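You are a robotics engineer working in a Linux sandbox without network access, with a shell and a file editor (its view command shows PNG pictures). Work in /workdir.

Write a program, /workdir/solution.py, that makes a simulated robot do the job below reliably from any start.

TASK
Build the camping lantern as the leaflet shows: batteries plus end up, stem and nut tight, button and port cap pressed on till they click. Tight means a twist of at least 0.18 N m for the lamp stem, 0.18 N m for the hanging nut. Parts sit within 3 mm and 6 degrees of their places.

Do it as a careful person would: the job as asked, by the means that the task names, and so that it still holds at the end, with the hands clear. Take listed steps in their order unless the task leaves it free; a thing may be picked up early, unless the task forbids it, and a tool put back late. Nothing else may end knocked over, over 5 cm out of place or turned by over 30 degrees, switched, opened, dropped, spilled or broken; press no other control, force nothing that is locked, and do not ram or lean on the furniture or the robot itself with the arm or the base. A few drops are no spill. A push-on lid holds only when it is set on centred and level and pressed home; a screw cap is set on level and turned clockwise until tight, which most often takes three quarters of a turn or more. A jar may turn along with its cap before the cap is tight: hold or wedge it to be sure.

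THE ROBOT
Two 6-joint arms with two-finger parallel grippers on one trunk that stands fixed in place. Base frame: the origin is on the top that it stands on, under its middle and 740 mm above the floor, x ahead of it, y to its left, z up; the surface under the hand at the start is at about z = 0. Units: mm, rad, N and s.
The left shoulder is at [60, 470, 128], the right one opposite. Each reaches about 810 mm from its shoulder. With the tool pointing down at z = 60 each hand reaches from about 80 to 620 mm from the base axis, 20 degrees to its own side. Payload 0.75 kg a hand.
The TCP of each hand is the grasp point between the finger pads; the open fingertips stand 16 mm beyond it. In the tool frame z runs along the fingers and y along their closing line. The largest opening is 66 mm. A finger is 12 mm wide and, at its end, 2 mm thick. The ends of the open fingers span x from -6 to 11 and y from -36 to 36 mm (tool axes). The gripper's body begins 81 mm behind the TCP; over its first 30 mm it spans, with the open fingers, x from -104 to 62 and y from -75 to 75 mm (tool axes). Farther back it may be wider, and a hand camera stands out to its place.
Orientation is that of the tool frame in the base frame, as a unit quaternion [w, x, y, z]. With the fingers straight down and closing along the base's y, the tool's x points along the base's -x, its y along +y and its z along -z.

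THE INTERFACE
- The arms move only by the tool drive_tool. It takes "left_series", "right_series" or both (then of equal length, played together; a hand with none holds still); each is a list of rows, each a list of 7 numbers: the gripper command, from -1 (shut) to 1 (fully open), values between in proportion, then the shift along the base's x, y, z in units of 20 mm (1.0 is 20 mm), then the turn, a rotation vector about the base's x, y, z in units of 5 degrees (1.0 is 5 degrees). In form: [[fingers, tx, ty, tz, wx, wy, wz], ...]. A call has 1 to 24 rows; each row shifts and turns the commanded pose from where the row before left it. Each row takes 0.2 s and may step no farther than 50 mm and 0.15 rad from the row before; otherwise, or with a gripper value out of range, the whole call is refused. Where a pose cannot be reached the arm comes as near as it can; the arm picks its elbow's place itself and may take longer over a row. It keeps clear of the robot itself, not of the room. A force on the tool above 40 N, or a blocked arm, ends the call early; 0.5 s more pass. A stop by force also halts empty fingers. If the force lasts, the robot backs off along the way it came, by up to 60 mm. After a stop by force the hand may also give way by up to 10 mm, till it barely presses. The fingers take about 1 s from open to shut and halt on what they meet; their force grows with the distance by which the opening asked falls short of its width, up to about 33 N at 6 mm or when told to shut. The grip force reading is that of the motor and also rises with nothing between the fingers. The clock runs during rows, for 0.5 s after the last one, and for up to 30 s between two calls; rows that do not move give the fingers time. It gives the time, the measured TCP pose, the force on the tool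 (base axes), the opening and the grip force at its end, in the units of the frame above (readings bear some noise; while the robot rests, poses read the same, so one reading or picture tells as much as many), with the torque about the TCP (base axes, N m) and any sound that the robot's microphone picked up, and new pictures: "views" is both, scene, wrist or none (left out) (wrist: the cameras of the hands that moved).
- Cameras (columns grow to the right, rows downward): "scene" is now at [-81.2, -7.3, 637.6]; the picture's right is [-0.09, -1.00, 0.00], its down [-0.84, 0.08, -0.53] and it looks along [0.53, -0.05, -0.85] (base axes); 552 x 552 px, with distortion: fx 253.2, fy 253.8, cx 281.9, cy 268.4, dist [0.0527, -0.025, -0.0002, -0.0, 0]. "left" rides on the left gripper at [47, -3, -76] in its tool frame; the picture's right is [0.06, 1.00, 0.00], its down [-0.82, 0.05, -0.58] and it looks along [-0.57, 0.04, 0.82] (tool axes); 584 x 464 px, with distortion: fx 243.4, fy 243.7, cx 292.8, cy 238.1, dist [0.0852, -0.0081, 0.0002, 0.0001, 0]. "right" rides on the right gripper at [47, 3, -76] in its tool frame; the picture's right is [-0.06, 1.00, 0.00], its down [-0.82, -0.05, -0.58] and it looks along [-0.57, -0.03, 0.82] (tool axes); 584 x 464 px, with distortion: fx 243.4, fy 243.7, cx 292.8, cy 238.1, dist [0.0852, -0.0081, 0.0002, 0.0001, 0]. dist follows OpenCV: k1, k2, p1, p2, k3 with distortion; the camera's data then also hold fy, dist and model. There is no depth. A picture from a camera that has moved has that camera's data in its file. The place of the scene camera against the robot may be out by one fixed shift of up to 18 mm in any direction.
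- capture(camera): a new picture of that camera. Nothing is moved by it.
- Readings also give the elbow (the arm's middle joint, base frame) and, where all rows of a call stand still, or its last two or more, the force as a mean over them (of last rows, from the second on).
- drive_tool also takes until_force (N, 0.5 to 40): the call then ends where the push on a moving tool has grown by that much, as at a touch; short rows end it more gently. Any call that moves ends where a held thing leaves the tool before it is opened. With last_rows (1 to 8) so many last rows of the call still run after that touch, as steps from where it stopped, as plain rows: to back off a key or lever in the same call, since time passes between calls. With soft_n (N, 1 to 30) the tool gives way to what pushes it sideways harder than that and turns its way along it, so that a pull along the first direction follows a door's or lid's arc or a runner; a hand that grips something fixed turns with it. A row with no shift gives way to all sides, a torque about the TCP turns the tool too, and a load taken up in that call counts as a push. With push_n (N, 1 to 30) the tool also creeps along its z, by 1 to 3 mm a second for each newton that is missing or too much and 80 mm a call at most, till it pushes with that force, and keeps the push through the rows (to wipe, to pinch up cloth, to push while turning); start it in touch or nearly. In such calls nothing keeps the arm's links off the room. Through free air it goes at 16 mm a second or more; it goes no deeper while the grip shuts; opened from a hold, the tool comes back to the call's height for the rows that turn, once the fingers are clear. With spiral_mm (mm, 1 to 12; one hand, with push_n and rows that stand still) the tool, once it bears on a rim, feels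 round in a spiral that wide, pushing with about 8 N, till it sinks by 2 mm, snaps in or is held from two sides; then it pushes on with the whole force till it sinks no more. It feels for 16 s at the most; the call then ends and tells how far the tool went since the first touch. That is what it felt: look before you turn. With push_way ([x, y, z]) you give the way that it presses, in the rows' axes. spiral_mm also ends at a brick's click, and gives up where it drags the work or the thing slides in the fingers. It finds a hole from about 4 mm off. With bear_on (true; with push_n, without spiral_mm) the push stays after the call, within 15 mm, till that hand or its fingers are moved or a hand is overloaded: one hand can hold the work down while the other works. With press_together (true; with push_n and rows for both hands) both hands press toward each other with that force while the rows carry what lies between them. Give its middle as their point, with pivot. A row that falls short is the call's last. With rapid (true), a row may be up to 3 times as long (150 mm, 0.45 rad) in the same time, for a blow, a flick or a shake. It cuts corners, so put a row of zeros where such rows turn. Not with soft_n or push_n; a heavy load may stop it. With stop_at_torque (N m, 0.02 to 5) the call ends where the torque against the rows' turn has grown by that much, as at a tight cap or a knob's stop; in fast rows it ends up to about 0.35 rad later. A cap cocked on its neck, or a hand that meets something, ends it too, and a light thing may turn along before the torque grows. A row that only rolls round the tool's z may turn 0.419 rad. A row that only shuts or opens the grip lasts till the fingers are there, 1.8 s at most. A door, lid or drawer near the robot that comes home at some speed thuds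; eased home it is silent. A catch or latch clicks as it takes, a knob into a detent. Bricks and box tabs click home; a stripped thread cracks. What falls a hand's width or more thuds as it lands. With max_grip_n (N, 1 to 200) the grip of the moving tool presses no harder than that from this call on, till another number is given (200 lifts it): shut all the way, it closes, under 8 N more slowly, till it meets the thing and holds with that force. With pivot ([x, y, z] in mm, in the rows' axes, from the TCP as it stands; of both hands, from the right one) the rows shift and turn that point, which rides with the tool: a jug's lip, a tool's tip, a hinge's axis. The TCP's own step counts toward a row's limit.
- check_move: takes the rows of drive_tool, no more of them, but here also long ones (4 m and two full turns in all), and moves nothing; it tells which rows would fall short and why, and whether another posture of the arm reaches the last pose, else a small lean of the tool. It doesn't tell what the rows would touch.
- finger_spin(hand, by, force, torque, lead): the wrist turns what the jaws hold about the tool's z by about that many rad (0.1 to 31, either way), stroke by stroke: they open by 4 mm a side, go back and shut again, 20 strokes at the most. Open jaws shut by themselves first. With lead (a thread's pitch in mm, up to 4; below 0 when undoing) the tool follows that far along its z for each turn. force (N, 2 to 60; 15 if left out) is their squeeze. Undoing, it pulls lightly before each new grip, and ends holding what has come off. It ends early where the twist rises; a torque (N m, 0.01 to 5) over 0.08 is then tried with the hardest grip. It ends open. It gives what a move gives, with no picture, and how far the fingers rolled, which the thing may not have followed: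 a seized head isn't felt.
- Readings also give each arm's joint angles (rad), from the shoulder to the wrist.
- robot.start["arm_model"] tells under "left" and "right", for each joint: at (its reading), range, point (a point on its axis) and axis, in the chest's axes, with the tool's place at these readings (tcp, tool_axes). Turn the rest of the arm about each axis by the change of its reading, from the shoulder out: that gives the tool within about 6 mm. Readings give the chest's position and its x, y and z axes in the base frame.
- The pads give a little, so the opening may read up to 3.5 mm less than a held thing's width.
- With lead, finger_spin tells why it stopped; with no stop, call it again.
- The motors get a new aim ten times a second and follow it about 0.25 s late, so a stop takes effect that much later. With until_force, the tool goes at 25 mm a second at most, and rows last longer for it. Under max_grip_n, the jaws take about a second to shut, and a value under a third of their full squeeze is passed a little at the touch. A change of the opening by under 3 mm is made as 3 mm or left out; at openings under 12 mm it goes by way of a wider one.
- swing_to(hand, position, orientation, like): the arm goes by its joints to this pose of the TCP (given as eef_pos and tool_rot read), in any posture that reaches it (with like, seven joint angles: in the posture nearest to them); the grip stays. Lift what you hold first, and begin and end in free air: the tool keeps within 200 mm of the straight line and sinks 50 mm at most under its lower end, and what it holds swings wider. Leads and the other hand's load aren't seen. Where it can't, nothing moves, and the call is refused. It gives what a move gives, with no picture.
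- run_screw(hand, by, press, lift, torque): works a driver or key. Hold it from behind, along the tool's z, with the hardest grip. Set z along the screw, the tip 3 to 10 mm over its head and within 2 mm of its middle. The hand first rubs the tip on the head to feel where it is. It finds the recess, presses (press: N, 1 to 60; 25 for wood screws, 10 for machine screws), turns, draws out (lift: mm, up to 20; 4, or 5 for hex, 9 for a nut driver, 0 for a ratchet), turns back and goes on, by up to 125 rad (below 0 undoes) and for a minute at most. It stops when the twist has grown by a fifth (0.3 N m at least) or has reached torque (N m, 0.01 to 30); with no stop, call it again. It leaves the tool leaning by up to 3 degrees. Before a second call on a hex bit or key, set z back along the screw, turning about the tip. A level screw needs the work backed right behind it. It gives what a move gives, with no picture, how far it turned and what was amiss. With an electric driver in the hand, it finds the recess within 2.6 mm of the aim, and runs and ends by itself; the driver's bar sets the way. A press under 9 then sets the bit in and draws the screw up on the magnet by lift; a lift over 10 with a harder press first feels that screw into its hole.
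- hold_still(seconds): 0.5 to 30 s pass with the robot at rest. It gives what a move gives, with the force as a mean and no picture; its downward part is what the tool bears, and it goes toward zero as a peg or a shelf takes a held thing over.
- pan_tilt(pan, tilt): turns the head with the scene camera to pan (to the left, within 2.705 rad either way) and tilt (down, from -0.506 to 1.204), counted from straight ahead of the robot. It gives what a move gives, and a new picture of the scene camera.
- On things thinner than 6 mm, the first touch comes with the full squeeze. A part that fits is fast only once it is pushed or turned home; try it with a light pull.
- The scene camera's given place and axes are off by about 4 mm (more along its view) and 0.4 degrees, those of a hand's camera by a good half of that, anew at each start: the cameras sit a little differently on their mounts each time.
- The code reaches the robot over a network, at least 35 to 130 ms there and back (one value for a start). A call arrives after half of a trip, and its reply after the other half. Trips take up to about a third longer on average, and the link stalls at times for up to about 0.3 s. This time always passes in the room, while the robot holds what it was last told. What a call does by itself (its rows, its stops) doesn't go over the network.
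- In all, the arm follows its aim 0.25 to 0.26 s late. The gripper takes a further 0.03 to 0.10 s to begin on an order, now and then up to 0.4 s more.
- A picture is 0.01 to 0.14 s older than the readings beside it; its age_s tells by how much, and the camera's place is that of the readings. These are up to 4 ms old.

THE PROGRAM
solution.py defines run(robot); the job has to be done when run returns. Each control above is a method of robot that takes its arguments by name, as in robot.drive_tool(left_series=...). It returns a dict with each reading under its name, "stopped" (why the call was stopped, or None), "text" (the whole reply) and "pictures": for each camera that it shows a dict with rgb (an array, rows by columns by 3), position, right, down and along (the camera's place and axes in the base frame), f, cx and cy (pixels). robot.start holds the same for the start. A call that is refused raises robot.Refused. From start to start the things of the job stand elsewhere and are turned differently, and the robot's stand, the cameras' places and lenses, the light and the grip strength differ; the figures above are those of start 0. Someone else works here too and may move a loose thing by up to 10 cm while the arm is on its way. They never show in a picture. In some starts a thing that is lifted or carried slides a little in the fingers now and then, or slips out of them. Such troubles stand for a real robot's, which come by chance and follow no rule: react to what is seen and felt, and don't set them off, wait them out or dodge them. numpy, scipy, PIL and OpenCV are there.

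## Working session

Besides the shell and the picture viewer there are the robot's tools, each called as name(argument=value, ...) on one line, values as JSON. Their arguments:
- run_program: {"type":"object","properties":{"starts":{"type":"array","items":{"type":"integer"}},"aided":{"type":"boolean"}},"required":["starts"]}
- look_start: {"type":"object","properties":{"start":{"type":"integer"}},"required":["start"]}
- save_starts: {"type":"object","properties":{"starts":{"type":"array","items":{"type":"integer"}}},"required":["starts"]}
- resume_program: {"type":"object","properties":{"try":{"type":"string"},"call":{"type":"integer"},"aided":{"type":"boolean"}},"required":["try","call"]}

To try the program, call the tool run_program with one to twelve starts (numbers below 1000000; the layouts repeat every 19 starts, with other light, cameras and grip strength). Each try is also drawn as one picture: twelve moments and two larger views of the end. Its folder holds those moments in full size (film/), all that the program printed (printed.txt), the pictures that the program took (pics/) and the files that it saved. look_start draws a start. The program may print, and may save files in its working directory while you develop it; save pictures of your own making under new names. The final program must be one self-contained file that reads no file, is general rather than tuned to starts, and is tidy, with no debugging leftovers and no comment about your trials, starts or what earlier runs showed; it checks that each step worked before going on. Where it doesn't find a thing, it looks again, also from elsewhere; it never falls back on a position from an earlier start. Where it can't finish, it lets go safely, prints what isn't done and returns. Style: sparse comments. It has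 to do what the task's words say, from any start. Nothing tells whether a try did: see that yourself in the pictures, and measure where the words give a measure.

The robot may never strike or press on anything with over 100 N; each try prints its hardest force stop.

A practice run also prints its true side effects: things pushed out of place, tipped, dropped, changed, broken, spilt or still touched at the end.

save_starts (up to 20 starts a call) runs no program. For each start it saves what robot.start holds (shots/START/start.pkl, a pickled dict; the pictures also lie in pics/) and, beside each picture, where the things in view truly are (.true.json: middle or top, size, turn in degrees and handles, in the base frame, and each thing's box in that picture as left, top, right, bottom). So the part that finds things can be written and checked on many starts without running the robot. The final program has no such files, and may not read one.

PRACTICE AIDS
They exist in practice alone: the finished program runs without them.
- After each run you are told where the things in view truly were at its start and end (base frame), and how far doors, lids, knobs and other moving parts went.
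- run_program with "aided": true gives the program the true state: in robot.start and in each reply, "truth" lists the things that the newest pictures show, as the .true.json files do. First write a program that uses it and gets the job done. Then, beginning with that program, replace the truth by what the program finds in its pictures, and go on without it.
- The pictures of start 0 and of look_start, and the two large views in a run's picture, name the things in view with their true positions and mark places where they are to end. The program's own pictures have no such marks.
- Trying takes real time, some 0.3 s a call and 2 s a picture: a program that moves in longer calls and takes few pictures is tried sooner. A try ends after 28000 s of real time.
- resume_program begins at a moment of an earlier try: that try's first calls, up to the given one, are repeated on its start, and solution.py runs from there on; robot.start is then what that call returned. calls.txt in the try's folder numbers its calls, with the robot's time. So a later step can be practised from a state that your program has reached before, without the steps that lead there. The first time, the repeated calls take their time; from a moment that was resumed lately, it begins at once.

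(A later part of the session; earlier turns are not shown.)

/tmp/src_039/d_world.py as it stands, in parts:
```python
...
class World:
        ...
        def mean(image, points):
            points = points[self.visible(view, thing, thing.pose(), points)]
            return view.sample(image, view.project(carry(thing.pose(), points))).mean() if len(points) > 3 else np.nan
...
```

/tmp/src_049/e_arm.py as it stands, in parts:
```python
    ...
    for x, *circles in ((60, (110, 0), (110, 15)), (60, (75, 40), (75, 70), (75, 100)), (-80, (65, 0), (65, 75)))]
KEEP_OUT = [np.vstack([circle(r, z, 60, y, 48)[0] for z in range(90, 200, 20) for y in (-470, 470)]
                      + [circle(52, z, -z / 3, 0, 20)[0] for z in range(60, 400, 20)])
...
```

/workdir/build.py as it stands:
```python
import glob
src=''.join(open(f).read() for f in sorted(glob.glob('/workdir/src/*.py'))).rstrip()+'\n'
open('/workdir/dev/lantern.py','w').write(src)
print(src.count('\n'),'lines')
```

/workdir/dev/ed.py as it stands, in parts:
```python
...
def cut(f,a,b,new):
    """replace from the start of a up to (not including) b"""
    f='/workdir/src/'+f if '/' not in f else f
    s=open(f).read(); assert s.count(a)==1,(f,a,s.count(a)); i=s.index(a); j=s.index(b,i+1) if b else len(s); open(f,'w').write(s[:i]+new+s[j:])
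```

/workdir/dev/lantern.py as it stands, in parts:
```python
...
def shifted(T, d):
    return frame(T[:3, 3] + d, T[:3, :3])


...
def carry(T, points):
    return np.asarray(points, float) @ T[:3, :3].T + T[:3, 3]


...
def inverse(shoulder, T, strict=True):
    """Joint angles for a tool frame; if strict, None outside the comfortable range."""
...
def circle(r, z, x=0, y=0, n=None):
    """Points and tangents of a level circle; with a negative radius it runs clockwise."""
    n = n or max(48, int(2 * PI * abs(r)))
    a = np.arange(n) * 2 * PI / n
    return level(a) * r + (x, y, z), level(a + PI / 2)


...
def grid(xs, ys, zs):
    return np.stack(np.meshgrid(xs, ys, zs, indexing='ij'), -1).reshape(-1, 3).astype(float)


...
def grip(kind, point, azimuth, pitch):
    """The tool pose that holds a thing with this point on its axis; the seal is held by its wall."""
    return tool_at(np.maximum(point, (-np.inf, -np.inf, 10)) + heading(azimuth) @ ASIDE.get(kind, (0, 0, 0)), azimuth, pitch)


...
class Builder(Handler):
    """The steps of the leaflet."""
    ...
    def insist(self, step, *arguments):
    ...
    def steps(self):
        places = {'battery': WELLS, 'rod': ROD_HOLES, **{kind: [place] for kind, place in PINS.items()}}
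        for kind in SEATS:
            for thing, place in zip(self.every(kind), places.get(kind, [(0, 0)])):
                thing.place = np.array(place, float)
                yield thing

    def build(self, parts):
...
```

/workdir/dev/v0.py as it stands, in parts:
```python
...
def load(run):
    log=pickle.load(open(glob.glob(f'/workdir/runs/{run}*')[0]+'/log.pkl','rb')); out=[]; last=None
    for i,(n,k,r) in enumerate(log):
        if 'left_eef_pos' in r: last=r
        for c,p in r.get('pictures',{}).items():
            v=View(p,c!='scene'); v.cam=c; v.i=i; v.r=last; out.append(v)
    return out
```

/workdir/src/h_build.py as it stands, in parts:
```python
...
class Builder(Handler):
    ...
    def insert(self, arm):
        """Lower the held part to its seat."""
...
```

```bash
cd /workdir/dev; cat > /tmp/k8.py <<'E'
import sys; sys.path.insert(0,'/workdir/dev')
from devjob import *
from scipy.optimize import minimize
out=pickle.load(open('/workdir/runs/050_start141/probe.pkl','rb'))
sh=np.array([60,-470,0.])
data=[(T,q,w,"body" in t) for T,q,w,t in out if "row 2 (row 2: the arm would meet" in t or 'every row' in t]
bad=np.array([d[3] for d in data]); M=np.array([shifted(d[0],-sh) for d in data])
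def sd(P,c): return norm((P-c).clip(0),axis=-1)
def model(x,M,w=66):
    S=x[3:].reshape(-1,3); p=np.c_[0*S[:,0],S[:,:2]]+Y*(w-66)/2; p=np.vstack([p,p*MIRROR]); r=np.r_[S[:,2],S[:,2]]
    P=(np.einsum('nij,kj->nki',M[:,:3,:3],p)+M[:,None,:3,3]); P[...,1]=abs(P[...,1])
    return (sd(P,x[:3])-r).min(1)
def loss(x): return np.logaddexp(0,np.where(bad,1,-1)*model(x,M)/1.5).clip(max=6).sum()
r=minimize(loss,np.r_[32,24,48,37,-1,89,38,-65,113.],method='Powell'); x=r.x; print(x.round(1),r.fun); f=model(x,M)
for a in range(-20,20,2): m=(f>=a)&(f<a+2); print(a,m.sum(),bad[m].mean().round(2),end=' | ')
print()
rows=pickle.load(open('/tmp/k1.pkl','rb'))
for run,n,b,R,z,p,w,T,s in rows:
    T=shifted(T,-s)[None]; a=model(x,T)[0]
    if b or a<2: print(run,n,'BAD' if b else '',w,a.round(1),model(x,T,w)[0].round(1),end=' | ')
print()
S=sh+128*Z
for pitch in range(-60,21,10):
    print(pitch,end=': ')
    for az in range(0,181,15):
        T=grip('cap',np.array([79,-351,14.]),az*DEG,pitch*DEG); q=inverse(S,T)
        P=carry(T,HAND_CLOUD)-sh; m=(P[:,2]>70)&(P[:,2]<190)
        print('%s%3.0f/%3.0f R%3.0f'%(' ' if q is not None else '*',model(x,shifted(T,-sh)[None])[0],min(model(x,shifted(T,Z*h-sh)[None])[0] for h in range(0,63,10)),np.hypot(*P[m,:2].T).min()),end='')
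    print()
E
python /tmp/k8.py
```

```text
[ 24.2  17.3  46.6  34.3  -5.1 102.8  38.6 -68.5 123.7] 335.0627895570219
-20 23 1.0 | -18 21 0.95 | -16 28 0.96 | -14 30 0.93 | -12 34 1.0 | -10 38 1.0 | -8 48 0.92 | -6 39 0.77 | -4 47 0.68 | -2 58 0.59 | 0 43 0.42 | 2 44 0.32 | 4 45 0.16 | 6 47 0.15 | 8 58 0.03 | 10 53 0.09 | 12 71 0.0 | 14 54 0.02 | 16 46 0.0 | 18 55 0.0 | 
036_start8 86 BAD 65.6 5.3 5.3 | 036_start8 91 BAD 65.6 7.4 7.4 | 036_start8 98  65.6 -1.2 -1.2 | 036_start8 100  33.7 -2.3 -1.3 | 036_start8 101  33.7 -2.0 -1.4 | 036_start8 103  33.7 -1.4 -0.6 | 036_start8 104  33.7 -1.4 -0.4 | 036_start8 105  16.2 -1.3 1.2 | 038_start103 60 BAD 65.8 -1.2 -1.2 | 038_start19 51 BAD 65.7 5.4 5.4 | 038_start22 224 BAD 65.5 8.9 9.2 | 038_start27 87 BAD 66.0 7.9 7.9 | 038_start27 92 BAD 66.0 9.1 9.1 | 038_start27 97 BAD 66.0 18.7 18.7 | 038_start27 102 BAD 66.0 19.1 19.1 | 038_start27 107 BAD 66.0 14.2 14.2 | 038_start27 112 BAD 66.0 11.3 11.3 | 038_start36 603 BAD 65.6 -4.1 -3.9 | 038_start36 610 BAD 65.6 -4.0 -3.8 | 039_start105 217 BAD 65.6 13.8 13.8 | 039_start105 222 BAD 65.6 14.5 14.6 | 039_start105 229 BAD 65.6 14.8 14.8 | 039_start105 236 BAD 65.6 15.7 15.7 | 039_start105 243 BAD 65.6 14.9 14.9 | 039_start105 250 BAD 65.6 15.2 15.2 | 039_start105 257 BAD 65.6 14.0 14.0 | 039_start105 264 BAD 65.6 14.4 14.4 | 039_start46 90 BAD 65.5 21.3 21.3 | 039_start46 103  34.5 1.7 2.3 | 039_start46 104  34.5 0.6 1.4 | 039_start46 106  34.5 0.6 1.5 | 039_start46 108  16.4 1.6 3.7 | 040_start65 122  34.0 -4.8 -1.1 | 040_start65 124  34.0 -4.8 -1.2 | 040_start65 125  34.0 -4.9 -1.4 | 040_start65 127  34.0 -5.2 -1.6 | 040_start65 128  34.0 -4.7 -1.1 | 040_start65 129  16.1 -5.8 1.0 | 045_start122 103  34.0 1.5 5.6 | 045_start122 105  34.0 -6.9 -2.6 | 045_start122 107  34.0 -6.0 -1.7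 | 045_start122 108  34.0 -6.8 -2.4 | 045_start122 110  34.0 -5.8 -1.4 | 045_start122 111  34.0 -6.5 -2.5 | 045_start122 112  34.0 -6.9 -2.9 | 045_start122 113  34.0 -6.5 -2.2 | 045_start122 114  16.5 -6.0 1.7 | 045_start122 115  16.5 1.7 8.9 | 049_start141 110 BAD 34.0 11.5 11.2 | 049_start141 115  66.0 1.2 1.2 | 049_start141 132 BAD 34.0 13.8 14.2 | 049_start141 141 BAD 66.0 9.6 9.6 | 049_start141 146 BAD 66.0 9.2 9.2 | 049_start141 155  66.0 1.2 1.2 | 049_start141 169 BAD 66.0 7.7 7.7 | 
-60:  -35/-35 R 98 -29/-29 R123 -21/-21 R135 -12/-12 R145  -3/ -3 R153   7/  7 R159  11/ 11 R159   2/  2 R152  -7/ -7 R143 -16/-16 R133 -25/-25 R118 -42/-42 R 93 -61/-61 R 66
-50:  -39/-39 R 85 -30/-30 R105 -22/-22 R121 -13/-13 R129  -3/ -3 R137   6/  6 R143  10/ 10 R142   1/  1 R135  -8/ -8 R128 -17/-17 R119 -25/-25 R101 -42/-42 R 81 -59/-59 R 58
-40:  -42/-42 R 71 -30/-30 R 88 -23/-23 R105 -14/-14 R113  -5/ -5 R120   4/  4 R126   9/  9 R125  -0/ -0 R119  -9/ -9 R112 -18/-18 R101 -27/-27 R 84 -42/-42 R 68 -56/-56 R 50
-30:  -45/-45 R 65 -31/-31 R 79 -24/-24 R 95 -16/-16 R 98  -6/ -6 R103   3/  3 R108   8/  8 R108  -2/ -2 R102 -11/-11 R 97 -19/-19 R 91 -29/-29 R 76 -42/-42 R 62*-53/-53 R 45
-20:  -46/-46 R 55 -36/-36 R 70 -25/-25 R 84 -17/-17 R 83  -8/ -8 R 86   1/  1 R 91   6/  6 R 91  -3/ -3 R 85 -12/-12 R 83 -22/-22 R 81 -33/-33 R 68 -42/-42 R 52*-50/-50 R 43
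-10: *-47/-47 R 47 -41/-41 R 60 -32/-32 R 74 -23/-23 R 71 -13/-13 R 70  -3/ -3 R 75   1/  1 R 74  -9/ -9 R 70 -19/-19 R 71 -28/-28 R 71 -37/-37 R 57*-43/-43 R 46*-48/-48 R 43
0: *-47/-47 R 43*-45/-45 R 48*-40/-40 R 63*-33/-33 R 60*-24/-24 R 56*-15/-15 R 60*-11/-11 R 60*-20/-20 R 56*-28/-28 R 62*-36/-36 R 59*-41/-41 R 46*-45/-45 R 44*-47/-47 R 43
10: *-47/-47 R 43*-48/-48 R 37*-47/-47 R 44*-43/-43 R 40*-36/-36 R 40*-27/-27 R 42*-23/-23 R 42*-32/-32 R 41*-39/-39 R 42*-44/-44 R 41*-47/-47 R 37*-48/-48 R 44*-47/-47 R 44
20: *-49/-49 R 43*-53/-53 R 34*-55/-55 R 28*-53/-53 R 29*-48/-48 R 11*-40/-40 R 18*-36/-36 R 18*-44/-44 R 11*-50/-50 R 34*-54/-54 R 27*-55/-55 R 37*-53/-53 R 44 -47/-47 R 50
```

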